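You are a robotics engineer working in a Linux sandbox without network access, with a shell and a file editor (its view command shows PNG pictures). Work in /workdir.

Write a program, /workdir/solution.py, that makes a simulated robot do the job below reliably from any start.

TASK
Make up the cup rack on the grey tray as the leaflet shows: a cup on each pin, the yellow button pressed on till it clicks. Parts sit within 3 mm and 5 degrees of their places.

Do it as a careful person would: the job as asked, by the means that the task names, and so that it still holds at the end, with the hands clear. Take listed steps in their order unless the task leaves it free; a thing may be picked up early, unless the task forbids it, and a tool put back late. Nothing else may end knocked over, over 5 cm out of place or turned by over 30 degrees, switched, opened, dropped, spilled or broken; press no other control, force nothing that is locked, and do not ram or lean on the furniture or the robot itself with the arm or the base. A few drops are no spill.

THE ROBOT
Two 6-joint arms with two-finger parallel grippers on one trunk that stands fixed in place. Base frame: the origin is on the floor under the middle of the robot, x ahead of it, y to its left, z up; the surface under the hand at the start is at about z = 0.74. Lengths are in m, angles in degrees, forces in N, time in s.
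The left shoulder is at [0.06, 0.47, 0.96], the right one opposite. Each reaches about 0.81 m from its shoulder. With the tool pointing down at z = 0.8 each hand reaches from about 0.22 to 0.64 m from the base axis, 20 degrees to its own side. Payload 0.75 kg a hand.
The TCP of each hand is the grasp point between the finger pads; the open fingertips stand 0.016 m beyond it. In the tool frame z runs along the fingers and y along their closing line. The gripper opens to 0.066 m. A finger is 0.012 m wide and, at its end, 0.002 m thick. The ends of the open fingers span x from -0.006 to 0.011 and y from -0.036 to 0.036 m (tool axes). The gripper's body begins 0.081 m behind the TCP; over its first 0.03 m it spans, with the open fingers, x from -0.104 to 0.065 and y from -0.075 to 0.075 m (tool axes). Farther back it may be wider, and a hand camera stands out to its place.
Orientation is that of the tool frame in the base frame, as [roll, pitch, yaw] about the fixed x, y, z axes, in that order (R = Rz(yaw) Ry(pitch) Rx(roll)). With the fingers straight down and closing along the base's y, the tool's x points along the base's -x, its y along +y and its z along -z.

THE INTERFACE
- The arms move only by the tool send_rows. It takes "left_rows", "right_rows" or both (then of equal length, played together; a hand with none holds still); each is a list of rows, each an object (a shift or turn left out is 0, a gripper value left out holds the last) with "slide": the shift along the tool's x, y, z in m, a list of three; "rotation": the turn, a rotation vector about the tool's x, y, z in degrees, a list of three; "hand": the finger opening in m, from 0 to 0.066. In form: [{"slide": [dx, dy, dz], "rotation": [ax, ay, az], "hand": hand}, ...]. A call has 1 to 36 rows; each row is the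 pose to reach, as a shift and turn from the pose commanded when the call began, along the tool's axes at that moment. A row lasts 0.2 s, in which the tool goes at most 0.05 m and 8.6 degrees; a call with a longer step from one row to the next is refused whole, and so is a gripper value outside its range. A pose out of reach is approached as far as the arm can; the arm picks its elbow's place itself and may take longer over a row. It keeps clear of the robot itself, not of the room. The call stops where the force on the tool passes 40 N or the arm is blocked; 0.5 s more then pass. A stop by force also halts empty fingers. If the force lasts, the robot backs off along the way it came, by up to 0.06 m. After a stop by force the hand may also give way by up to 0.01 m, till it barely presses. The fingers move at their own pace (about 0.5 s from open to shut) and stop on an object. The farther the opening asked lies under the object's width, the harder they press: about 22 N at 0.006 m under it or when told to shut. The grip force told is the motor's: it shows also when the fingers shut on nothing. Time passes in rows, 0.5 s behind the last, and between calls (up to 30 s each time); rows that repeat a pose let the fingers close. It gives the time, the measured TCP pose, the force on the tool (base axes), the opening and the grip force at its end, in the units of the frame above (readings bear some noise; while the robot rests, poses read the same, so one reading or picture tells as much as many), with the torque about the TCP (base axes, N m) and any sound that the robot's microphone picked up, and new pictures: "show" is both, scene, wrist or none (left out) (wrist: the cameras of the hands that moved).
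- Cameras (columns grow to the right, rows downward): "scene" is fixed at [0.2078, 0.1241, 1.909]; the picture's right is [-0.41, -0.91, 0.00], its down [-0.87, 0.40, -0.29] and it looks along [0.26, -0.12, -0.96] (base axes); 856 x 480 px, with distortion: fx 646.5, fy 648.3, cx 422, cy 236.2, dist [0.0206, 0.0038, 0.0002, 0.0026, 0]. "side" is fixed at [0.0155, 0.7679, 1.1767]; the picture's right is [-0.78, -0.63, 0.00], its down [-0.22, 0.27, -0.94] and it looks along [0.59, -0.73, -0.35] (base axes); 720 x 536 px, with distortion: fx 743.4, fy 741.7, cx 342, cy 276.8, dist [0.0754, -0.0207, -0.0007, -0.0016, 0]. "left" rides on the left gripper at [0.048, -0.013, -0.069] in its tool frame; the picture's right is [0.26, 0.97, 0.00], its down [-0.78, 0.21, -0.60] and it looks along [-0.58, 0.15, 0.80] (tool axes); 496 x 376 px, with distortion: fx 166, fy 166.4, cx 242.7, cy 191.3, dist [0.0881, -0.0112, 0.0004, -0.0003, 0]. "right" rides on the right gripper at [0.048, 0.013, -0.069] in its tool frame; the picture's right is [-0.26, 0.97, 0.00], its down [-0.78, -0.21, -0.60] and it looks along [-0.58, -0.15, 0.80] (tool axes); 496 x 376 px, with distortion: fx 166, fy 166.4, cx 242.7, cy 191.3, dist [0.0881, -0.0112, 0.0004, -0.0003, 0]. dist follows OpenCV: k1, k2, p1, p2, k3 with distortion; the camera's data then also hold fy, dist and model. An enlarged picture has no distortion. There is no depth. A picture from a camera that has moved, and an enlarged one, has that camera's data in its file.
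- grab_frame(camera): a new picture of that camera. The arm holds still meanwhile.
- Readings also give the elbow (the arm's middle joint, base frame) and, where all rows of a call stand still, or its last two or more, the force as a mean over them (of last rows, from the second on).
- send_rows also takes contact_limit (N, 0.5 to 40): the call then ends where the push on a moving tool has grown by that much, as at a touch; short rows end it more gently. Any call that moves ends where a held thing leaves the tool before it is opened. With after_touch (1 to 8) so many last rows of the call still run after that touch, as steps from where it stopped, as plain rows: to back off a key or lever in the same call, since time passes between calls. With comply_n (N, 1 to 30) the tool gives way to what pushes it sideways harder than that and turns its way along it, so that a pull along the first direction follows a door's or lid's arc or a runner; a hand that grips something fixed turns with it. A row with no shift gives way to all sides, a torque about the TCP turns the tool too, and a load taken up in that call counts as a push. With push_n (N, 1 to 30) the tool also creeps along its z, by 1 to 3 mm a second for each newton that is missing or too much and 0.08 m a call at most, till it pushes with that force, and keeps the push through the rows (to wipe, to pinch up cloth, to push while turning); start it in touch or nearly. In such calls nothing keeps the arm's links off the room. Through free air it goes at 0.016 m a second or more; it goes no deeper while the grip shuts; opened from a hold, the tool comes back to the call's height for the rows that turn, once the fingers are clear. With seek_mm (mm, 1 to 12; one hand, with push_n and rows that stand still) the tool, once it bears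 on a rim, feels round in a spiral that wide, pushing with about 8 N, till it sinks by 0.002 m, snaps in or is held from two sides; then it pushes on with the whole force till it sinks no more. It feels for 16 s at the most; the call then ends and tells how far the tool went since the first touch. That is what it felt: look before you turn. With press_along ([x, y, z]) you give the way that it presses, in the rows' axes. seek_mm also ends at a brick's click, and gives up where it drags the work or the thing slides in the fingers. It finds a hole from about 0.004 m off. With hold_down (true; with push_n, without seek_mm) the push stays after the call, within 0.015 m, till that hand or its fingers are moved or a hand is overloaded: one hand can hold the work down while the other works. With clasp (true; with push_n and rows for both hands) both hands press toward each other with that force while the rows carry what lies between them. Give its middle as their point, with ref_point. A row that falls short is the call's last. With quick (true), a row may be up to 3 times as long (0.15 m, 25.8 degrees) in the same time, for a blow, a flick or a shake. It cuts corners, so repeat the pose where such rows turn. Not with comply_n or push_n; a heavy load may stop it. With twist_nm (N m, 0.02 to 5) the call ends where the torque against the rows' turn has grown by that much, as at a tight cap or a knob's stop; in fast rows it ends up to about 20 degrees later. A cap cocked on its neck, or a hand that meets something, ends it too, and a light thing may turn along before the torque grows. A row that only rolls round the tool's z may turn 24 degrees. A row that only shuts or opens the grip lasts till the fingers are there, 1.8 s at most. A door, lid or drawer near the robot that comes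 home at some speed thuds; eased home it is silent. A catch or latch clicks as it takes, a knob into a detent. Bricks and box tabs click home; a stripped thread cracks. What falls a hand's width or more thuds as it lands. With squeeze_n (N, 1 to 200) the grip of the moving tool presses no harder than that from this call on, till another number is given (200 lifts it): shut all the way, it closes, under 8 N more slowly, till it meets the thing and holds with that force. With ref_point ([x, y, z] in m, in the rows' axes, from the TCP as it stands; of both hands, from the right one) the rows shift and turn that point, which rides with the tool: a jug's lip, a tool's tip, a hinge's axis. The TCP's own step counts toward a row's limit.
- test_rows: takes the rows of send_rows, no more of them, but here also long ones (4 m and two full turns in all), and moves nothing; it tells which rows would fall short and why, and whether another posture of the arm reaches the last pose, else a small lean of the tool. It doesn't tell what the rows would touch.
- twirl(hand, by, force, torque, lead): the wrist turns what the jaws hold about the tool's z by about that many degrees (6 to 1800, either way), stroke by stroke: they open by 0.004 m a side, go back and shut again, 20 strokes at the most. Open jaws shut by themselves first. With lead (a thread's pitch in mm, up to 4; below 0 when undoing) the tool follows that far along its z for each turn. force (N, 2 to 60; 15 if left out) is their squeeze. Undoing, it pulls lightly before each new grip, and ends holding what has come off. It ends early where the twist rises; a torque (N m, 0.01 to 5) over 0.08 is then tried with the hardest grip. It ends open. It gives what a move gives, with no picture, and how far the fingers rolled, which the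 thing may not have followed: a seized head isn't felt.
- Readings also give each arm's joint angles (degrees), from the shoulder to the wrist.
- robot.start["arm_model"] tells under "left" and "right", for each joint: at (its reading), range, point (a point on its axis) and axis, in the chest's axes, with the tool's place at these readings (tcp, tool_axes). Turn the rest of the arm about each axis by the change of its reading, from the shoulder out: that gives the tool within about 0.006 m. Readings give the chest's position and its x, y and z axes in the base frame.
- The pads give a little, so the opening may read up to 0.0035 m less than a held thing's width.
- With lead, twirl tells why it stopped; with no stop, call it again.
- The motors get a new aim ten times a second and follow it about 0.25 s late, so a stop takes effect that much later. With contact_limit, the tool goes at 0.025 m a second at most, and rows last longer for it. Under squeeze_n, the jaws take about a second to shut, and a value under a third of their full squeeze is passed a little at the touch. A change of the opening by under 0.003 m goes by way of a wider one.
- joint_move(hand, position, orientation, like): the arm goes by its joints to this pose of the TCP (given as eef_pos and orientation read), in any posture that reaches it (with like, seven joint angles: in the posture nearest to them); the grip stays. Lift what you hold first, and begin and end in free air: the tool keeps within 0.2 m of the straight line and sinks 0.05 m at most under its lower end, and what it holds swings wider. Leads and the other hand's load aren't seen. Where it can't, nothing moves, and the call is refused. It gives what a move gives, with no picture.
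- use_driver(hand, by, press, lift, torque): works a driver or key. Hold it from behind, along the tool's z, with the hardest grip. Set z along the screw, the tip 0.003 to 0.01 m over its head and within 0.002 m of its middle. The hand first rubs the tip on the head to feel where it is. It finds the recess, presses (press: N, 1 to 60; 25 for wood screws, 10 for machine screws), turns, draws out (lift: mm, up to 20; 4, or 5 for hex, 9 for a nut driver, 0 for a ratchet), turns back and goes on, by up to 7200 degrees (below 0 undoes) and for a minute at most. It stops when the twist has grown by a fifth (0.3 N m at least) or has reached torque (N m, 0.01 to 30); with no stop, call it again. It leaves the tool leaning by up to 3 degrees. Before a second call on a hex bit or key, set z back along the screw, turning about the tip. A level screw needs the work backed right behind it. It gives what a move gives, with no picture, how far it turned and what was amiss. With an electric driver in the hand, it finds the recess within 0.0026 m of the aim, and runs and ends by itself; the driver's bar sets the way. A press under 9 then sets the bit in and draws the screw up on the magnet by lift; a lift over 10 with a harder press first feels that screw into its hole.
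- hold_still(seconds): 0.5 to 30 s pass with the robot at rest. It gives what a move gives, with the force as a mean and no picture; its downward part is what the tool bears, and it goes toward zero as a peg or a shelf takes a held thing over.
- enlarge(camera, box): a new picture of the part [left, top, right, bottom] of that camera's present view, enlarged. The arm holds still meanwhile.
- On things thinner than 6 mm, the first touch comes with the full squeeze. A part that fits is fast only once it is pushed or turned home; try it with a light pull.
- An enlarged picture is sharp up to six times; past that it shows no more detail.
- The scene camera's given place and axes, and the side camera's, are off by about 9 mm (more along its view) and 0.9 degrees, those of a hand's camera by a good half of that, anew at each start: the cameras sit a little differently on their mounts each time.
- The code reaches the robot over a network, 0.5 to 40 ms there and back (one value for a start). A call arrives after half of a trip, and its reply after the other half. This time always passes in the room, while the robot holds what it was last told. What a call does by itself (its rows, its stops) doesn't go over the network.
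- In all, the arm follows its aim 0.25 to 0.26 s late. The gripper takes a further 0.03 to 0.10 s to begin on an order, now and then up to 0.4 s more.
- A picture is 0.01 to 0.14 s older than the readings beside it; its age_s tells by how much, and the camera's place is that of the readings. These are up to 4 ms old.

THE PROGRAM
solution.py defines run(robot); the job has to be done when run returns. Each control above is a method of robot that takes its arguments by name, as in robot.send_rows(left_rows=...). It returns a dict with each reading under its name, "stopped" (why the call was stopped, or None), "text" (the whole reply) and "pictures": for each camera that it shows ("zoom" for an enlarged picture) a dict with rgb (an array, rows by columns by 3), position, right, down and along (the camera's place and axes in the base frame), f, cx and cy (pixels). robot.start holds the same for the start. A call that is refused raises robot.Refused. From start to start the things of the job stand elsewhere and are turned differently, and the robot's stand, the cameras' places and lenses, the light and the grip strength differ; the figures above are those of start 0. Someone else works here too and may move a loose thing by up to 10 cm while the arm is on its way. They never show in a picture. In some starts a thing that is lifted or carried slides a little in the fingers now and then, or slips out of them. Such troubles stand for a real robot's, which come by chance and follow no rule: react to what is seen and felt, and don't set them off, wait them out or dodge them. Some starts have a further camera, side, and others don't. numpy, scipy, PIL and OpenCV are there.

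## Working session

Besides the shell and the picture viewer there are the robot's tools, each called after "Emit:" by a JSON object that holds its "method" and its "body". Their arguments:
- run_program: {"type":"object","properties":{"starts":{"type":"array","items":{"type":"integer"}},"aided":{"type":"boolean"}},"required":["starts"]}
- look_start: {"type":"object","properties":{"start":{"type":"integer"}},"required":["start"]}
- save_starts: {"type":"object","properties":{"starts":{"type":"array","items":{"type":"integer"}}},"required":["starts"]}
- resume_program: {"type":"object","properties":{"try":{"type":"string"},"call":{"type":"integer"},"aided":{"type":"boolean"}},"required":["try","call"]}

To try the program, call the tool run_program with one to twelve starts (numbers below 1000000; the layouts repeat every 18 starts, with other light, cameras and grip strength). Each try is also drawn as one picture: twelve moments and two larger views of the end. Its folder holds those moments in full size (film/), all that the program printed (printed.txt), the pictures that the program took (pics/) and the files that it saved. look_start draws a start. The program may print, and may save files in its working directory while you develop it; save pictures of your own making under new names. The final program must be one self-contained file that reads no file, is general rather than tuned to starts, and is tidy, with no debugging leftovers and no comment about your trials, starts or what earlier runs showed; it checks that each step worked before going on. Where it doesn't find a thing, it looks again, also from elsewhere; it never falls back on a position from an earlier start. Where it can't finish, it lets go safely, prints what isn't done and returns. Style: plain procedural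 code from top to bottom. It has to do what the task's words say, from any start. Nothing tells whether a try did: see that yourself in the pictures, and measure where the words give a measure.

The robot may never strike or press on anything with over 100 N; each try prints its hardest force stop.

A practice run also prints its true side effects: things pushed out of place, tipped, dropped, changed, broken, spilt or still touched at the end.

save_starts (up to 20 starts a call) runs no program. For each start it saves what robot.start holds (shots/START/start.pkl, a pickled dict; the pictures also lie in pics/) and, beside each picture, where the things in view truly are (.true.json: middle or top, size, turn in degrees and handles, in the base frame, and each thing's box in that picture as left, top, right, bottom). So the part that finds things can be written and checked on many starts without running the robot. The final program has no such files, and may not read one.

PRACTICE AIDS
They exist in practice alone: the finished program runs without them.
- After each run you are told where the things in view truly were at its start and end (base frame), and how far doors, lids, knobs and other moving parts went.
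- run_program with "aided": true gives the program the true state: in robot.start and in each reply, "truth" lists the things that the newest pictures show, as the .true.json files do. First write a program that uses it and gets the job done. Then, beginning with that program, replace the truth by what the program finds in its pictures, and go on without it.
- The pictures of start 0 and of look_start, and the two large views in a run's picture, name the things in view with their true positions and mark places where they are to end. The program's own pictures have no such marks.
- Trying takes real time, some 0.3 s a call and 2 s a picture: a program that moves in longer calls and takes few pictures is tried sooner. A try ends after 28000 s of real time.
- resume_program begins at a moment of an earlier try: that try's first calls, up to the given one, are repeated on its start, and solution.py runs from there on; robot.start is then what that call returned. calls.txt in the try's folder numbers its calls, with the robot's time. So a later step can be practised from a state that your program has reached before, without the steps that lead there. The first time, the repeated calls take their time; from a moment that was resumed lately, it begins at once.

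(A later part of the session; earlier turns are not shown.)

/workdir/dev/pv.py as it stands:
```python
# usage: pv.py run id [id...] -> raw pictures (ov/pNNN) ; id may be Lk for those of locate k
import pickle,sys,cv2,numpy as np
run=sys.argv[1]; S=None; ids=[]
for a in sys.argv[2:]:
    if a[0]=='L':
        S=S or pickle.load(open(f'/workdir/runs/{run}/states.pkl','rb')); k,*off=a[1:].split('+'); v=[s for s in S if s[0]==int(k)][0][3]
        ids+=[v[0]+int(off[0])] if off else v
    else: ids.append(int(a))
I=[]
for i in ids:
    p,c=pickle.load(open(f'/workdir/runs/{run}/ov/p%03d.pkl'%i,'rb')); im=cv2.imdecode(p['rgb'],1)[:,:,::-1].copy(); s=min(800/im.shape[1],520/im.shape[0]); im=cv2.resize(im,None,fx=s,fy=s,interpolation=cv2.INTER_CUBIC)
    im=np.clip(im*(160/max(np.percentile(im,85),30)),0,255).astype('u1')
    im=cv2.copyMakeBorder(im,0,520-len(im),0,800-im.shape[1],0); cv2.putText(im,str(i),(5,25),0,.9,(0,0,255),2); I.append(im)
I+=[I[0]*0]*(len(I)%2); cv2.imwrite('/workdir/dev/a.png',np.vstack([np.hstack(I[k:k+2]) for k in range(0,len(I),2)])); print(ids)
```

```bash
cd /workdir; python3 dev/pv.py 053_start233 L13 L14 L15 L24; grep -n "find ('bar\|find ('tray" runs/053_start233/trace.txt | head; awk '/>> slide_bar/{f=1} f{print} /<< slide_bar/{exit}' runs/053_start233/trace.txt | cut -c1-200 | tail -22
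```

```text
[16, 17, 18, 21]
9:[0 c5 12s] << find ('tray', array([527. , 159.2]))
12:[0 c5 19s] << find ('bar', array([680.8, 192.6]))
308:[61 c147 420s] << find ('tray', array([503.8, 159.2]))
350:[65 c171 478s] << find ('bar', array([577.6,  77.9]))
[7 c19 86s]   locate left 0.60 step [ 0.9  4.8  0.2 -0.5  0.2 -0.4] sd [1.3 2.3 1.  0.4 0.3 0.4] tray:12/0.0 bar:303/0.7 cup 3:29/0.7
[8 c19 88s]   locate left 0.56 step [-3.1  3.5  3.2  0.3  0.1  0.4] sd [1.3 3.2 0.9 0.5 0.4 0.6] tray:4/0.0 bar:306/0.7 cup 3:13/0.2
[8 c20 91s]     send_rows l {'n': 4} t65 [661.2 229.  797.1] F [2.2, -1.3, -2.0] w66.0 0.0   
[8 c20 91s]       err [-0.2  0.6 -3.3] dq [ 1.   2.2  1.9 -0.8 -4.  -0.8] q [-28.  55.  58.  29.  43. -49.] way [-1 -1 -1  1 -1 -1]
[8 c21 93s]     send_rows l {'n': 4} t66 [672.6 231.8 775.2] F [-14.6, 6.8, 3.6] w66.0 0.1   
[8 c21 93s]       err [-2.9  1.9 -3.7] dq [ 0.5 -1.3  8.1 -0.7 -0.6 -0.8] q [-27.  60.  52.  28.  44. -48.] way [ 1  1 -1 -1  1  1]
[9 c22 94s]   locate left 0.65 step [ 0.2  0.3  0.1  0.  -0.1  0. ] sd [0.9 1.4 0.7 0.3 0.3 0.3] bar:260/0.7
[9 c23 95s]     send_rows l {'n': 2} t68 [677.8 229.4 773.8] F [-15.7, 7.3, 3.6] w66.0 0.1   
[9 c23 95s]       err [-0.5 -0.5 -1.2] dq [-0.5  3.9 -7.2 -4.3  7.7  5.4] q [-27.  62.  49.  27.  45. -47.] way [ 1  1 -1 -1  1  1]
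[9 c23 95s] << approach True
[9 c24 96s]     send_rows l {'n': 3} t69 [682.4 230.3 770.9] F [-9.9, 5.1, 3.7] w66.0 0.1   
[9 c24 96s]       err [0.8 0.1 1. ] dq [ 0.1 -2.7  5.6  5.4 -7.6 -4.3] q [-27.  62.  49.  28.  44. -47.] way [ 1  1 -1  1 -1 -1]
[9 c25 98s]     send_rows l {'n': 5} t70 [681.6 230.5 768.7] F [-9.2, 4.1, 6.3] w65.8 0.0   
[9 c25 98s]       err [ 0.   0.2 -1.3] dq [-0.2  1.8 -1.   2.3  0.1 -3. ] q [-27.  63.  48.  27.  45. -47.] way [ 1  1 -1 -1  1  1]
[9 c26 101s]     send_rows l {'n': 7} t72 [650.3 248.9 772.7] F [14.5, -6.7, -1.7] w66.0 0.0   
[9 c26 101s]       err [ 0.7 -2.   2.2] dq [-0.2 -3.   2.9 -1.  -7.3 -4.5] q [-27.  54.  65.  34.  38. -58.] way [ 1 -1  1  1 -1 -1]
[9 c27 103s]     send_rows l {'n': 5} t74 [649.8 249.6 785.5] F [9.7, -5.8, -5.1] w66.0 0.1   
[9 c27 103s]       err [-0.5  0.7 -2.2] dq [-0.2  1.6  1.6  4.2 -1.1 -4.3] q [-27.  53.  66.  33.  39. -57.] way [ 1 -1  1 -1  1  1]
[9 c28 104s]     send_rows l {'n': 4} t75 [630.7 247.4 813.9] F [11.7, -6.0, -4.5] w66.0 0.1   
[9 c28 104s]       err [ 0.1  0.6 -0.7] dq [ 0.5  0.5  0.7  1.4 -1.  -1.9] q [-28.  47.  72.  34.  39. -59.] way [-1 -1  1  1  1 -1]
[10 c29 106s]   locate left 0.76 step [ 2.6  0.9 -2.1  0.5 -0.   0.6] sd [0.6 1.  0.5 0.2 0.2 0.2] tray:70/0.9 bar:366/0.7 cup 3:52/0.7
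[10 c29 106s] << slide_bar (np.True_, array([-3.6, -4.8,  0. ,  0. , -0. ,  3.2]))
```

View /workdir/dev/a.png

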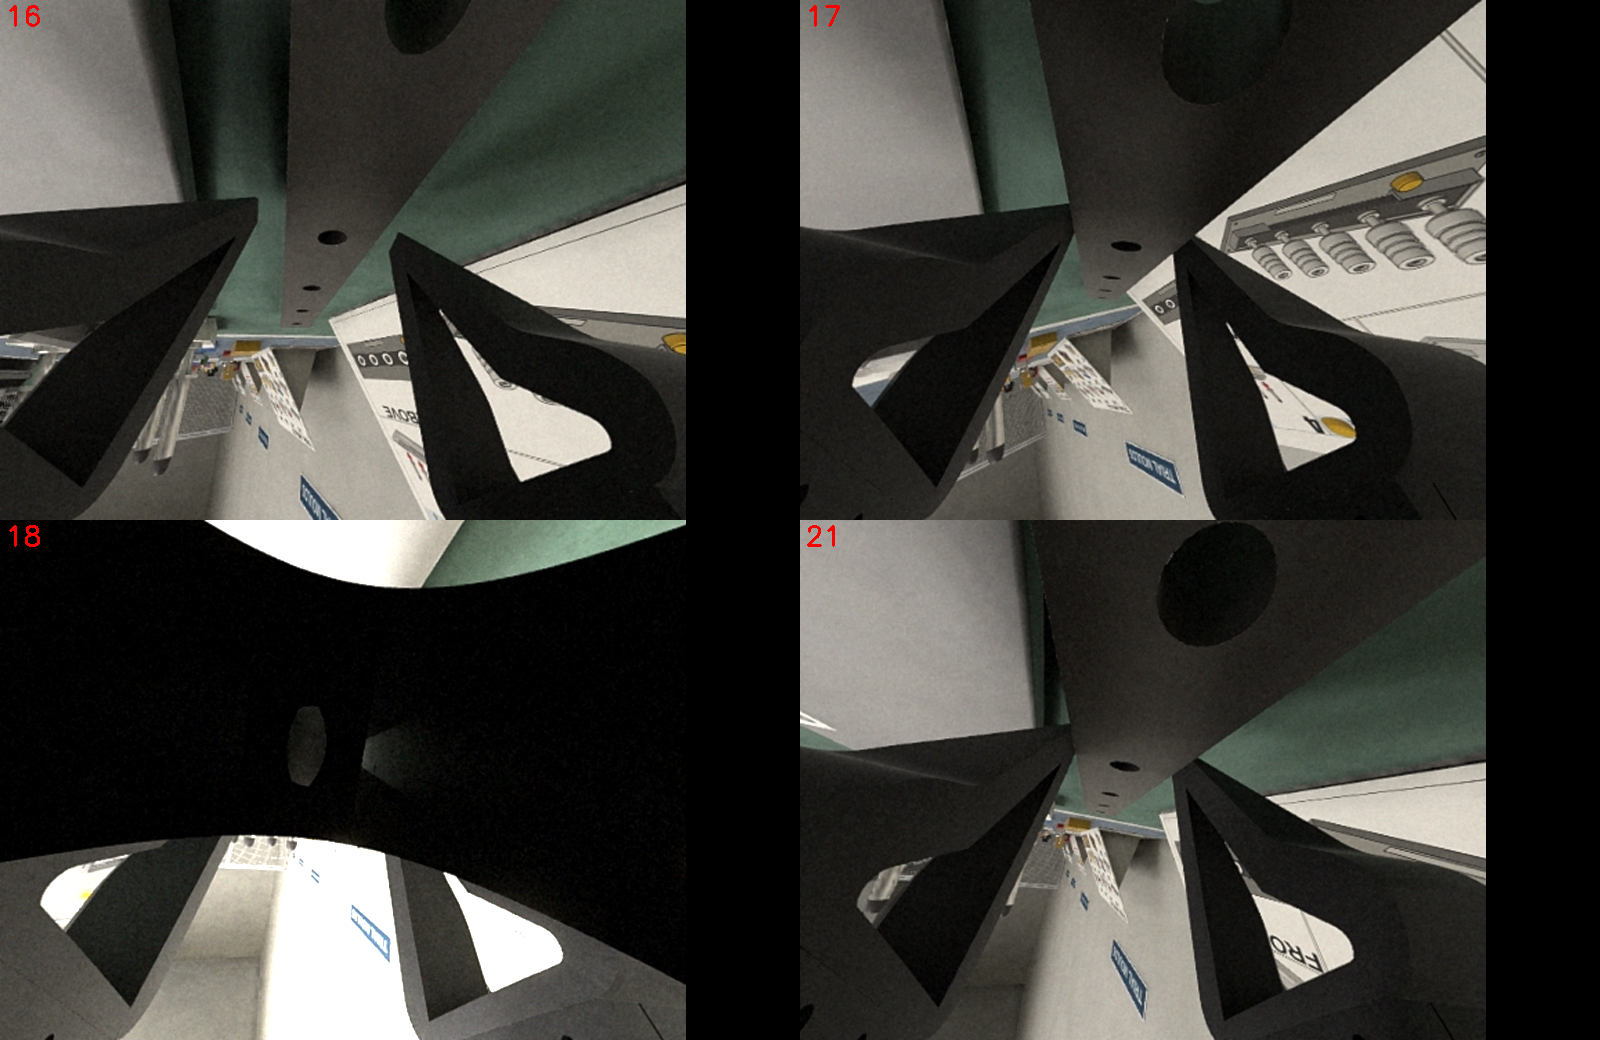

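```bash
cd /workdir; cat src/i_survey.py; grep "== survey" runs/053_start233/trace.txt | cut -c1-120
```

```text
# ---------------------------------------------------------------- finding things on the table

CELL = 2.5 * MM
LAST_SEEN = {}
GRID = np.stack(np.meshgrid(np.arange(0.18, 0.84, CELL), np.arange(-0.8, 0.8, CELL), TABLE), -1)[:, :, 0]


def set_up_things(robot):
    add_body("scene camera", None, camera_pose(robot.start["pictures"]["scene"]))
    add_body("stand", "stand", pose(TABLE * UP))
    for name in ("tray", "leaflet", "bar", "block", "button"):
        add_body(name, name, NOWHERE)
    for number, (parent, frame) in enumerate(sockets(), 1):
        add_body(f"pin {number}", "pin", frame, parent)
        add_body(f"cup {number}", "cup", NOWHERE)


def from_above(view, height):
    """A view as it would look from straight above, for what lies at one height over the table."""
    if ("above", height) not in view:
        pixels = project(view, carry(inverse(where(view["camera"])), GRID + height * UP))
        view["above", height] = {"image": colours(view["image"], pixels), "valid": in_picture(view, pixels)}
    return view["above", height]


def yellowness(rgb):
    return (rgb[..., :2].min(-1) - rgb[..., 2]) / (rgb.sum(-1) + 20)


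def right_colour(flat, kind):
    """Where in a view from above the colour suits the top of a kind of thing."""
    rgb = flat["image"]
    usual = np.median(rgb[flat["valid"]].mean(-1)) if flat["valid"].any() else 0
    if kind == "bar":
        return cv2.dilate(rgb.mean(-1), np.ones((9, 9))) < usual
    if kind == "cup":
        whiteness = cv2.dilate(2 * rgb.min(-1) - rgb.max(-1), np.ones((7, 7)))
        return cv2.erode(whiteness, np.ones((5, 5))) > 0.9 * usual
    if kind == "button":
        yellow = yellowness(rgb)
        around = cv2.circle(np.zeros((21, 21), np.uint8), (10, 10), 10, 1)
        return cv2.erode(yellow, np.ones((5, 5))) > np.maximum(1.5 * cv2.dilate(yellow, around), 0.15)
    return True


def scan(view, kind, count):
    """The likeliest poses for a kind of thing that stands on the table, by its level top edges."""
    rows = SHAPES[kind]["edges"]
    rows = rows[(np.abs(rows[:, 5]) < 0.01) & (np.maximum(rows[:, 8], rows[:, 11]) > 0.9)]
    rows = rows[np.searchsorted(np.cumsum(rows[:, 15]), (np.arange(90) + 0.5) / 90 * rows[:, 15].sum())]
    heights = np.round(rows[:, 2] / (8 * MM)) * 8 * MM
    border, maps, round_part = 80, {}, kind in ("cup", "button")
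    for height in set(heights):
        flat = from_above(view, height)
        maps[height] = np.pad(edge_maps(flat, 2 - round_part) * flat["valid"],
                              ((0, 0), (border, border), (border, border)))
    normals = np.cross(UP, rows[:, 3:6])
    signs = np.sign((normals * rows[:, 12:15]).sum(1).round(6))
    angles = np.arctan2(normals[:, 1], normals[:, 0]) + np.pi * (signs < 0)
    best, yaws = np.zeros(GRID.shape[:2], np.float32), np.zeros(GRID.shape[:2])
    for yaw in (0,) if round_part else range(-90, 90, 2):
        layers = np.round((angles + np.radians(yaw)) * 6 / np.pi).astype(int) % 12 + 12 * (signs == 0)
        cells = np.round(rows[:, :3] @ turn("z", yaw).T / CELL).astype(int) + border
        score = np.zeros_like(best)
        for height, layer, (x, y, _) in zip(heights, layers, cells):
            score += maps[height][layer, y:y + len(best), x:x + best.shape[1]]
        best, yaws = np.maximum(best, score), np.where(score > best, yaw, yaws)
    best *= right_colour(from_above(view, heights[0]), kind)
    peaks = np.argwhere((best > 0) & (best == cv2.dilate(best, np.ones((11, 11)))))
    peaks = sorted(map(tuple, peaks), key=lambda peak: -best[peak])[:count]
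    return [pose(GRID[peak], turn("z", yaws[peak])) for peak in peaks]


def find(view, name, frames):
    """Tries a lost thing at each of some poses, and leaves it where it matches the view best, if well enough."""
    kind, names = BODIES[name]["kind"], with_riders(name)
    camera = BODIES[view["camera"]]["pose"]
    planar = {name: slack((4, 4, 0), (0, 0, 2))}
    best, best_frame = 0.73 if kind == "cup" else 0.6, NOWHERE
    for frame in frames:
        attach(name, None, frame)
        if gap(raised(frame, 0.01)[None, None, :3, 3], names)[0] < 0.008:
            continue
        shown = fit([view], names, planar)[0][name][0]
        frame = where(name)
        share = overall(fit([view], names, {**planar, view["camera"]: slack((0, 0, 12), 0)}, (2, 1.5, 1.5))[0])
        BODIES[view["camera"]]["pose"] = camera
        if share > best and shown > {"button": 5, "cup": 12}.get(kind, 40):
            best, best_frame = share, frame
    attach(name, None, best_frame)


def find_lost(view):
    """Seeks every lost thing that stands on the table."""
    for kind in ("tray", "leaflet", "block", "bar", "button", "cup"):
        names = [name for name in named(kind) if lost(name) and not BODIES[name]["parent"]]
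        if names and kind != "leaflet":
            frames = scan(view, kind, 16 if kind == "cup" else 8)
            if kind in ("tray", "block"):
                frames += [frame @ pose(axes=turn("z", 180)) for frame in frames]
            for name in names:
                find(view, name, frames)
        elif names and not lost("tray"):
            attach("leaflet", None, where("tray") @ pose((0.19, 0, 0)))
            find(view, "leaflet", search(view, names, "leaflet", slack((45, 90, 0), (0, 0, 4)), 4, 30000))


def laid(kind, place, azimuth, angle):
    """A round part's pose on the table, with its middle over a place and its axis tilted toward an azimuth."""
    frame = pose(place, turn("ZY", azimuth, angle)) @ pose(-PARTS[kind]["top"] / 2 * MM * UP)
    return raised(frame, TABLE - carry(frame, SKINS[kind])[:, 2].min())


def changed_places(view):
    """Where on the table the scene differs from the last one in which no part was missing or fallen."""
    change = cv2.GaussianBlur(length(view["image"] - LAST_SEEN["image"]), (0, 0), 1)
    flat = from_above({**view, "image": (change > 20).astype(np.float32)}, 15 * MM)
    amount = cv2.GaussianBlur(flat["image"] * flat["valid"], (0, 0), 8)
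    peaks = np.argwhere((amount > 0.1) & (amount == cv2.dilate(amount, np.ones((33, 33)))))
    return [GRID[peak] for peak in sorted(map(tuple, peaks), key=lambda peak: -amount[peak])[:6]]


def settle(name, eye):
    """Moves a part along the line of sight till it rests on the table or on other things; on its side it may tip."""
    figures, middle, skin_points = PARTS[BODIES[name]["kind"]], middle_of(name), SKINS[BODIES[name]["kind"]]
    if on_its_side(name):
        angles, heights, overlap = figures["lies"] + np.arange(-36, 37, 3), np.arange(10, 70, 1.5), 3 * MM
    else:
        angles, heights, overlap = 180 * fallen(name), figures["top"] / 2 + np.arange(0, 45, 0.5), 0.6 * MM
    angles, heights = (values.ravel() for values in np.meshgrid(angles, heights))
    ray = eye - middle[:3, 3]
    frames = pose(middle[:3, 3] + (TABLE + heights * MM - middle[2, 3])[:, None] * ray / ray[2],
                  turn("ZY", heading(middle[:3, 2]), angles)) @ pose(-figures["top"] / 2 * MM * UP)
    free = gap(carry(frames, skin_points[::2]), [name], 0.005) > -overlap
    costs = np.where(free, heights + 0.2 * np.abs(angles - tilt(middle)), np.inf)
    attach(name, None, frames[costs.argmin()] if free.any() else NOWHERE)


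def button_likeness(view):
    """How well the colours suit the button's pose (0 to 1): it is yellow, with a plain top and a socket underneath."""
    into = inverse(where(view["camera"])) @ where("button")
    underside = inverse(into)[2, 3] < 0
    middle = np.vstack([radius * ring(12) for radius in (1, 3, 5, 7)]) + PARTS["button"]["top"] * (not underside) * UP
    body, end = (colours(view["image"], project(view, carry(into, points))) for points in (SKINS["button"], middle * MM))
    plain = np.ptp(end.sum(1)) < 0.15 * end.sum(1).mean()
    return (np.median(yellowness(body)) > 0.12) * (1 if plain != underside else 0.6)


def try_pose(view, name, frame, thorough):
    """Fits a lost part from a rough pose; gives how well it matches there, and the pose."""
    attach(name, None, frame)
    if thorough:
        locate([view], [name], {name: looseness(name, 7)}, 0.9, 3, 4000)
    if thorough or not on_its_side(name):
        settle(name, where(view["camera"])[:3, 3])
    shown, share = fit([view], [name], {name: looseness(name, 2 if thorough else 5)}, (6, 4, 3, 2, 1.5, 1.5))[0][name]
    if name == "button":
        share *= button_likeness(view)
    return share * min(shown / (0.6 * PARTS[BODIES[name]["kind"]]["top"] + 10), 1), where(name)


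def rough_poses(view, name, place):
    """The likeliest poses of a lost part near a place: on its side, upright or upside down."""
    kind = BODIES[name]["kind"]
    attitudes = [(azimuth, PARTS[kind]["lies"]) for azimuth in range(0, 360, 15)] + [(0, 0)] + [(0, 180)] * (kind != "pin")
    seeds = []
    for attitude in attitudes:
        attach(name, None, laid(kind, place, *attitude))
        spread, count = (slack((20, 20, 0), (0, 0, 6)), 1) if on_its_side(name) else (slack((30, 30, 0), 0), 6)
        seeds += search(view, [name], name, slack_about(name, pose(place), spread), count, 1500 * count)
    return seeds


def find_fallen(robot, view):
    """Seeks the lost round parts, in any attitude, at the places where the scene has changed."""
    names = [name for name in missing() if BODIES[name]["kind"] in ROUND and not BODIES[name]["parent"]]
    places = changed_places(view) if names and LAST_SEEN else []
    closer = [(place, zoomed(robot, "scene", view, place[None], 3.5, 3.5)) for place in places]
    for name in names:
        rough = [(*try_pose(close, name, seed, False), close)
                 for place, close in closer for seed in rough_poses(close, name, place)]
        rough.sort(key=lambda entry: -entry[0])
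        fine = [try_pose(close, name, frame, True) for _, frame, close in rough[:6]]
        attach(name, None, max(fine + [(0.55, NOWHERE)], key=itemgetter(0))[1])


def seats(kind):
    """Where the parts of a kind belong: on what, and at which pose in its frame. The outermost come first."""
    places = {"bar": [("tray", (0, 0, 20))], "button": [("tray", (*STUD, 18))],
              "pin": [("bar", (0, y, 1)) for y in HOLES],
              "cup": [(pin, (0, 0, 58)) for pin in named("pin") if BODIES[pin]["parent"] == "bar"]}[kind]
    return sorted([(parent, pose(np.array(place) * MM)) for parent, place in places],
                  key=lambda seat: -abs(seat_pose(seat)[1, 3]))


def sockets():
    return [("block", pose(np.r_[socket, 13] * MM)) for socket in SOCKETS]


def sitter(seat):
    """The name of the part that is at a seat, if any."""
    return next((name for name, body in BODIES.items()
                 if body["parent"] == seat[0] and length(body["pose"][:3, 3] - seat[1][:3, 3]) < 0.01), None)


def shows(view, name, least, unseen):
    """Whether a view shows a thing about where it is taken to be; `unseen` is the answer where it is hidden."""
    before, rides = BODIES[name]["pose"], BODIES[name]["parent"] is not None
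    shown, share = fit([view], [name], {name: looseness(name, 2) + slack(0, (rides, rides, 0))}, (5, 3, 2, 1.5, 1.5))[0][name]
    if rides or length(BODIES[name]["pose"][:3, 3] - before[:3, 3]) < 3 * MM:
        BODIES[name]["pose"] = before
    return share > least if shown > 5 else unseen


def check_riders(robot, view, root):
    """Checks the parts in the block or on the tray, and tries the lost ones at the empty places there."""
    close = zoomed(robot, "scene", view, np.vstack([corners_of(root), corners_of(root) + 0.14 * UP]), 2, 5)
    free = {root: slack((3, 3, 0), (0, 0, 1.5)), "scene camera": slack((5, 5, 12), 0.2)}
    before = poses_of(free)
    fit([close], with_riders(root), free, (9, 7, 5, 3, 2, 1.5))
    for name in sorted(with_riders(root), key=lambda name: -len(lineage(name)))[:-1]:
        if len(with_riders(name)) == 1 and not shows(close, name, 0.33, True):
            attach(name, None, NOWHERE)
    for name in [name for kind in PARTS for name in named(kind) if lost(name) and not BODIES[name]["parent"]]:
        kind = BODIES[name]["kind"]
        for seat in seats(kind) + sockets() * (kind == "pin"):
            if lost(name) and root in lineage(seat[0]) and not sitter(seat):
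                attach(name, seat[0], seat_pose(seat))
                if not shows(close, name, 0.47, False):
                    attach(name, None, NOWHERE)
    set_poses(before)


def look_from_above(robot):
    """Checks all that is known in the scene camera's picture, and seeks there what is not."""
    for hand in HANDS:
        park(robot, hand)
    view = make_view(take(robot.grab_frame(camera="scene"))["pictures"]["scene"], "scene camera")
    known = [name for name in standing() if name != "stand" and not BODIES[name]["parent"]]
    if known:
        fit([view], known, {"scene camera": slack(2, 0.1)})
    for name in known:
        if not shows(view, name, 0.5, True):
            attach(name, None, NOWHERE)
    find_fallen(robot, view)
    find_lost(view)
    if not known:
        found = [name for name in standing() if name != "stand"]
        free = {name: slack((4, 4, 0), (0, 0, 2)) for name in found if not BODIES[name]["parent"]}
        fit([view], found, {"scene camera": slack((9, 9, 12), 0.9), **free}, (3, 2, 2, 1.5, 1.5, 1.5))
    for root in ("block", "tray"):
        if not lost(root):
            check_riders(robot, view, root)
    return view


def look_with_hand(robot, hand, swing):
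    """Looks over the table from high up; tells whether the hand's camera and its place were found."""
    azimuth = swing * np.sign(SHOULDER[hand][1])
    goal = pose(SHOULDER[hand] + turn("z", azimuth) @ (0.38, 0, 0.04), tool_axes(azimuth, 10))
    if not park(robot, HANDS[hand == "left"]) or not travel(robot, hand, goal, OPEN):
        return False
    view = hand_views(robot, hand)[0]
    ARMS[hand]["camera found"] = ARMS[hand]["camera found"] or fit_camera_to_fingers(view, hand) > 0.8
    placed = ARMS[hand]["camera found"] and bool(sight(hand, [view]))
    if placed or lost("tray"):
        find_lost(view)
    return placed


def missing():
    return [name for name in BODIES if lost(name) and name not in ("leaflet", "block")]


def survey(robot):
    """Looks over the table; while something is missing, also more closely and from the hands."""
    view = look_from_above(robot)
    for x, y in ((x, y) for y in (0, 0.3, -0.3, 0.6, -0.6) for x in (0.65, 0.35)):
        if missing():
            find_lost(zoomed(robot, "scene", view, np.array([(x, y, TABLE)]), 2.5, 2.5))
    for swing, hand in ((swing, hand) for swing in (-45, -5, -70) for hand in HANDS):
        if missing():
            look_with_hand(robot, hand, swing)
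    if not LAST_SEEN or not missing() and not any(map(fallen, standing())):
        LAST_SEEN["image"] = view["image"]
[1 c7 28s] == survey pin 1:187/0.77 pin 2:185/0.67 pin 3:181/0.70 pin 4:192/0.74 pin 5:188/0.76 LOST []
[6 c16 64s] == survey tray:222/0.77 leaflet:147/0.95 bar:159/0.91 block:96/0.81 button:30/0.86 cup 1:28/0.97 cup 2:28/0.
[11 c34 117s] == survey tray:222/0.78 leaflet:147/0.95 bar:160/0.72 block:96/0.81 button:30/0.85 cup 1:28/0.98 cup 2:28/
[28 c72 215s] == survey tray:222/0.78 leaflet:147/0.96 bar:160/0.72 block:96/0.81 button:30/0.86 cup 1:28/0.97 cup 2:28/
[45 c111 320s] == survey tray:223/0.73 leaflet:145/0.39!! bar:160/0.70 block:96/0.81 button:30/0.84 cup 1:28/0.98 cup 2:
[62 c149 423s] == survey tray:223/0.31!! leaflet:142/0.98 bar:160/0.70 block:96/0.81 button:30/0.85 cup 1:28/0.98 cup 2:
[66 c173 482s] == survey tray:223/0.75 leaflet:142/0.98 block:96/0.81 button:30/0.85 cup 1:28/0.98 cup 2:28/0.97 cup 3:3
[67 c176 489s] == survey tray:217/0.76 leaflet:142/0.98 bar:157/0.66 block:96/0.81 button:30/0.85 cup 1:28/0.98 cup 2:28
[68 c179 495s] == survey tray:217/0.76 leaflet:142/0.98 bar:158/0.67 block:96/0.81 button:31/0.84 cup 1:28/0.98 cup 2:28
[69 c182 501s] == survey tray:217/0.78 leaflet:142/0.98 bar:158/0.66 block:96/0.81 button:31/0.85 cup 1:28/0.98 cup 2:28
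```

```bash
cd /workdir; ls; ls dev src; wc -l src/*.py
```

```text
__pycache__
dev
pics
runs
shots
solution.py
src
start0
dev:
a.log
a.png
ab.py
act.py
b.log
b.png
ba.py
build.py
but.log
case.json
cup.log
cups.py
dbg.py
drift.py
e1.py
e2.py
e3.py
e4.py
e5.py
e6.py
ed1.py
explib.py
fix1.py
harness.py
jit.py
mon.log
mont.py
o1.txt
o2.txt
ov.py
plot.py
prof.py
pv.py
res.py
solution_017.py
speed.py
src_037
src_038
src_040
src_053
steps
sub.py
sum.sh
sv.py
t1.py
t10.py
t11.py
t12.py
t13.py
t14.py
t15.py
t16.py
t17.out
t17.py
t18.py
t19.py
t2.pkl
t2.py
t20.py
t21.py
t22.py
t23.py
t24.py
t25.py
t26.py
t27.out
t27.py
t28.py
t29.py
t3.py
t30.py
t31.py
t32.py
t33.py
t34.py
t35.py
t36.py
t37.py
t38.py
t39.py
t4.py
t40.py
t41.py
t42.py
t43.py
t44.py
t45.py
t46.py
t47.py
t5.py
t6.py
t7.py
t8.py
t9.py
tlog.py
trim.py
w0.pkl
watch.py
x1.py
x2.py
x3.py
x4.py
x5.py
xlib.py
xs.py
z0.pkl

src:
a_geometry.py
b_shapes.py
c_fit.py
d_arms.py
e_look.py
g_plan.py
h_handle.py
i_survey.py
j_job.py
   85 src/a_geometry.py
  166 src/b_shapes.py
  332 src/c_fit.py
  243 src/d_arms.py
  103 src/e_look.py
  328 src/g_plan.py
  323 src/h_handle.py
  285 src/i_survey.py
  126 src/j_job.py
 1991 total
```

```bash
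cd /workdir; cat src/d_arms.py
```

```text
# ---------------------------------------------------------------- the arms
# A hand is not quite where it is read. For each arm a Kalman filter learns, from the hand's own
# pictures, 24 numbers: the room's shift, six joint offsets, the hand's shift, and a local rest.
# The joints also trail their aims, by a learnt amount that depends on the way that they last moved.

SHOULDER = {"left": np.array([0.06, 0.47, 0.96]), "right": np.array([0.06, -0.47, 0.96])}
UPPER_ARM, FOREARM, HAND_LENGTH, CRANK = 0.30594, 0.3, 0.1997, 11.31
LOWEST = np.array([-150, -75, 23, -150, 12, -165])
HIGHEST = np.array([150, 67.5, 165, 150, 121, 165])
MIRROR = np.array([-1, 1, 1, -1, 1, -1])
LAG = np.array([0, 0.55, 0, 0, 0.22, 0])
PLAY = np.array([0.22, 0.75, 0.33, 0.15, 0.22, 0.3])
GIVE = np.array([1.3, 0.23, 0.3, 1.6, 1.8, 3.0])
MIDDLE = pose((0.5, 0, TABLE))
LOCAL = slack(1.5, 0.35)
OPEN = 0.066
READING = {}
SOUNDS = []
ARMS = {}


def arm_chain(hand, joints):
    """The elbow, the wrist and the tool's pose for joint angles."""
    swing, lift, bend, *wrist_angles = np.moveaxis(joints, -1, 0)
    elbow = SHOULDER[hand] + UPPER_ARM * turn("ZY", swing, lift + CRANK)[..., 2]
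    forearm = turn("ZY", swing, lift + bend)
    wrist = elbow + FOREARM * forearm[..., 2]
    axes = forearm @ turn("ZYZ", *wrist_angles)
    return elbow, wrist, pose(wrist + HAND_LENGTH * axes[..., 2], axes)


def arm_joints(hand, frame):
    """The joint angles for a tool's pose; beyond reach the elbow comes out straight."""
    wrist = frame[..., :3, 3] - HAND_LENGTH * frame[..., :3, 2] - SHOULDER[hand]
    swing = np.degrees(np.arctan2(wrist[..., 1], wrist[..., 0]))
    bend = np.arccos(np.clip((length(wrist) ** 2 - UPPER_ARM ** 2 - FOREARM ** 2) / (2 * UPPER_ARM * FOREARM), -1, 1))
    upper = np.degrees(np.arctan2(length(wrist[..., :2]), wrist[..., 2])
                       - np.arctan2(FOREARM * np.sin(bend), UPPER_ARM + FOREARM * np.cos(bend)))
    rest = turn("ZY", swing, upper + np.degrees(bend)).swapaxes(-1, -2) @ frame[..., :3, :3]
    wrist_angles = np.degrees([np.arctan2(rest[..., 1, 2], rest[..., 0, 2]), np.arccos(np.clip(rest[..., 2, 2], -1, 1)),
                               np.arctan2(rest[..., 2, 1], -rest[..., 2, 0])])
    return np.stack([swing, upper - CRANK, np.degrees(bend) + CRANK, *wrist_angles], -1)


def error_parts(errors):
    return (MIDDLE @ twist(errors[..., :6]) @ inverse(MIDDLE), errors[..., 6:12],
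            twist(errors[..., 12:18] + errors[..., 18:]))


def true_pose(hand, joints, errors=None):
    room, offsets, mount = error_parts(ARMS[hand]["errors"] if errors is None else errors)
    return room @ arm_chain(hand, joints + offsets)[2] @ mount


def joints_for(hand, frame):
    """What the joints have to read for the hand to be truly at a pose."""
    room, offsets, mount = error_parts(ARMS[hand]["errors"])
    return arm_joints(hand, inverse(room) @ frame @ inverse(mount)) - offsets


def leeway(hand, joints):
    """How many degrees the joints are from the nearest limit, or from a stretched elbow."""
    room = np.minimum(joints - LOWEST, HIGHEST - joints).min(-1)
    return np.minimum(room, joints[..., 2] + ARMS[hand]["errors"][8] - LOWEST[2])


def sensitivity(hand, joints):
    """How the hand's pose changes with each of the 24 errors."""
    moved = true_pose(hand, joints, ARMS[hand]["errors"] + 1e-4 * np.eye(24))
    return untwist(inverse(true_pose(hand, joints)) @ moved).T / 1e-4


def hand_slack(hand, doubt):
    rates = sensitivity(hand, ARMS[hand]["joints"])
    return rates @ doubt @ rates.T


def learn(hand, seen, left):
    """Takes in that the hand was seen at a pose, with that slack left."""
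    arm = ARMS[hand]
    before = hand_slack(hand, arm["doubt"])
    gain = arm["doubt"] @ sensitivity(hand, arm["joints"]).T @ np.linalg.inv(before)
    for _ in range(3):
        arm["errors"] = arm["errors"] + gain @ untwist(inverse(true_pose(hand, arm["joints"])) @ seen)
    arm["doubt"] = arm["doubt"] - gain @ (before - left) @ gain.T
    BODIES[hand]["pose"] = true_pose(hand, arm["joints"])


def loosen(hand, share):
    """Forgets a share of the local error, as the arm moves on or its load changes."""
    arm = ARMS[hand]
    keep = np.r_[np.ones(18), np.full(6, 1 - share)]
    arm["errors"] = arm["errors"] * keep
    arm["doubt"] = arm["doubt"] * np.outer(keep, keep) + block_diag(np.zeros((18, 18)), (1 - (1 - share) ** 2) * LOCAL)


def read_pose(hand):
    return pose(READING[hand + "_eef_pos"], turn("xyz", *READING[hand + "_orientation"]))


def read_joints(hand):
    """The joint angles. They follow more finely from the tool's pose, unless the elbow is nearly straight."""
    coarse = np.delete(READING[hand + "_joint angles"], 2) * (MIRROR if hand == "left" else 1)
    return coarse if coarse[2] < 21 else arm_joints(hand, read_pose(hand))


def take(reply):
    """Notes the readings of a reply."""
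    READING.update(reply)
    SOUNDS.extend(word for word in str(reply.get("heard")).replace(",", " ").split() if word in ("snap", "click", "pop"))
    for hand, arm in ARMS.items():
        joints = read_joints(hand)
        loosen(hand, 1 - np.exp(-np.abs(joints - arm["joints"]).max() / 25))
        arm["joints"] = joints
        BODIES[hand]["pose"] = true_pose(hand, joints)
        for finger, side in (("+", 1), ("-", -1)):
            BODIES[hand + finger]["pose"] = pose((0, side * READING[hand + "_grip_width"] / 2, 0))
    return reply


def set_up_arms(robot):
    READING.update(robot.start)
    for hand in HANDS:
        frame = read_pose(hand)
        ARMS[hand] = {"joints": arm_joints(hand, frame), "aim": frame, "errors": np.zeros(24), "holds": None, "bears": 0,
                      "lag": LAG, "way": np.zeros(6), "aim known": False, "camera found": False,
                      "doubt": block_diag(slack((12, 12, 3), (0.3, 0.3, 0.8)), np.diag([1, 4, 6, 9, 9, 9]),
                                          slack(1.5, 0.6), LOCAL)}
        add_body(hand, hand, frame)
        add_body(hand + " camera", None, inverse(frame) @ camera_pose(robot.start["pictures"][hand]), hand)
        for finger in "+-":
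            add_body(hand + finger, "finger" + finger, pose(), hand)
        rates = sensitivity(hand, np.array([0, 30, 70, 0, 60, 0]))[:3] * (np.arange(24) // 6 == 1)
        doubt = ARMS[hand]["doubt"]
        doubt -= doubt @ rates.T @ np.linalg.solve(rates @ doubt @ rates.T + (9 * MM) ** 2 * np.eye(3), rates @ doubt)
        ARMS[hand]["first doubt"] = doubt
    take(robot.start)


def sag(hand, joints):
    """How far the joints give way under the weight that the hand is to bear; below zero it presses down."""
    heights = arm_chain(hand, joints + 0.01 * np.eye(7, 6))[2][:, 2, 3]
    return GIVE * ARMS[hand]["bears"] * (heights[6] - heights[:6]) / np.radians(0.01)


def aim_for(hand, joints, way):
    """What the joints have to aim at to come to rest at some angles, each moving its own way."""
    give = sag(hand, joints)
    return joints - ARMS[hand]["lag"] + way * (PLAY + 0.33 * np.abs(give)) - 1.1 * give


def standing_aim(hand):
    """The aim that keeps the arm where it is."""
    ARMS[hand]["way"] = np.eye(6)[1]
    return arm_chain(hand, aim_for(hand, ARMS[hand]["joints"], ARMS[hand]["way"]))[2]


def renew_aim(robot, hand):
    """Rows count from the arm's last aim, which can't be read; so where it isn't known, it is given outright."""
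    ARMS[hand]["lag"] = LAG
    aim = standing_aim(hand)
    angles = Rotation.from_matrix(aim[:3, :3]).as_euler("xyz", degrees=True)
    try:
        reply = take(robot.joint_move(hand=hand, position=aim[:3, 3].tolist(), orientation=angles.tolist(),
                                      like=READING[hand + "_joint angles"]))
    except robot.Refused:
        return
    ARMS[hand].update({"aim": aim, "aim known": not reply["stopped"]})


def send(robot, hand, aims, width=None, **options):
    """Plays the aims as rows; tells whether they all ran."""
    arm = ARMS[hand]
    for first in range(0, len(aims), 36):
        part = aims[first:first + 36]
        rows = [{"slide": step[:3].tolist(), "rotation": np.degrees(step[3:]).tolist()}
                for step in untwist(inverse(arm["aim"]) @ part)]
        if width is not None:
            rows = [dict(row, hand=float(np.clip(width, 0, OPEN))) for row in rows]
        reply = take(robot.send_rows(**{hand + "_rows": rows}, **options))
        arm["aim"] = part[-1]
        if reply["stopped"] or "out of reach" in reply["text"]:
            arm.update({"aim": standing_aim(hand), "aim known": False})
            return False
    return True


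def follow(robot, hand, path, pace=0.04, width=None, free=True, **options):
    """Goes through a list of joint angles; `free` says that the hand ends in free air.

    A shoulder stalls if it is to lift a heavy load fast, so it is given only a small angle a row then.
    """
    arm = ARMS[hand]
    climb, pace = (0.5, min(pace, 0.025)) if arm["bears"] > 1 else (2.5, pace)
    here, way, aims = arm["joints"], arm["way"], [arm_joints(hand, arm["aim"])]
    for joints in path:
        way_before, way = way, np.where(np.abs(joints - here) > 0.04, np.sign(joints - here), way)
        for stop, stride in [(here, 0.03)] * bool((way != way_before)[1:3].any()) + [(joints, pace)]:
            goal = aim_for(hand, stop, way)
            ends = arm_chain(hand, np.linspace(aims[-1], goal, 21))[2]
            sizes = untwist(inverse(ends[:-1]) @ ends[1:])
            count = 20 * max(length(sizes[:, :3]).max() / stride, length(sizes[:, 3:]).max() / min(0.13, 4 * stride))
            count = max(count, (aims[-1][1] - goal[1]) / climb)
            aims += list(np.linspace(aims[-1], goal, int(count) + 2)[1:])
        here = joints
    if pace > 0.02:
        rows = len(aims) - 1 - min(len(aims) - 1, 2) * np.array([0.68, 0.44, 0.26, 0.13, 0.05, 0])
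        aims[max(len(aims) - 2, 1):] = np.transpose([np.interp(rows, range(len(aims)), a) for a in np.transpose(aims)])
    before = arm["joints"]
    if not send(robot, hand, arm_chain(hand, np.array(aims[1:] + [goal]))[2], width, **options):
        return False
    arm["way"] = way
    short = arm["joints"] - here
    if arm["bears"] > 3 and short[1] > 0.9:
        arm["way"] = np.r_[way[0], 0, way[2:]]
        send(robot, hand, arm_chain(hand, np.linspace(goal, aim_for(hand, arm["joints"], arm["way"]), 5)[1:])[2])
        return False
    if free:
        arm["lag"] = arm["lag"] + np.where(np.abs(arm["joints"] - before) > 0.3, 0.7, 0.5) * short
    return True


def straight(hand, start, goal, spacing):
    """Joint angles along the straight line between two poses of the hand."""
    step = untwist(inverse(start) @ goal)
    count = int(max(length(step[:3]) / spacing, length(step[3:]) / 0.07)) + 1
    return joints_for(hand, start @ twist(np.linspace(0, 1, count + 1)[1:, None] * step))


def glide(robot, hand, goal, pace=0.015, **options):
    return follow(robot, hand, straight(hand, where(hand), goal, max(0.8 * pace, 0.008)), pace, **options)


def set_grip(robot, hand, width, **options):
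    send(robot, hand, np.array([ARMS[hand]["aim"]] * 2), width, **options)
    return READING[hand + "_grip_width"]


def tool_axes(azimuth, lean, roll=0):
    """The fingers point down, leaning toward the azimuth, with the camera underneath."""
    return turn("ZXY", azimuth, roll, 180 - np.asarray(lean))
```

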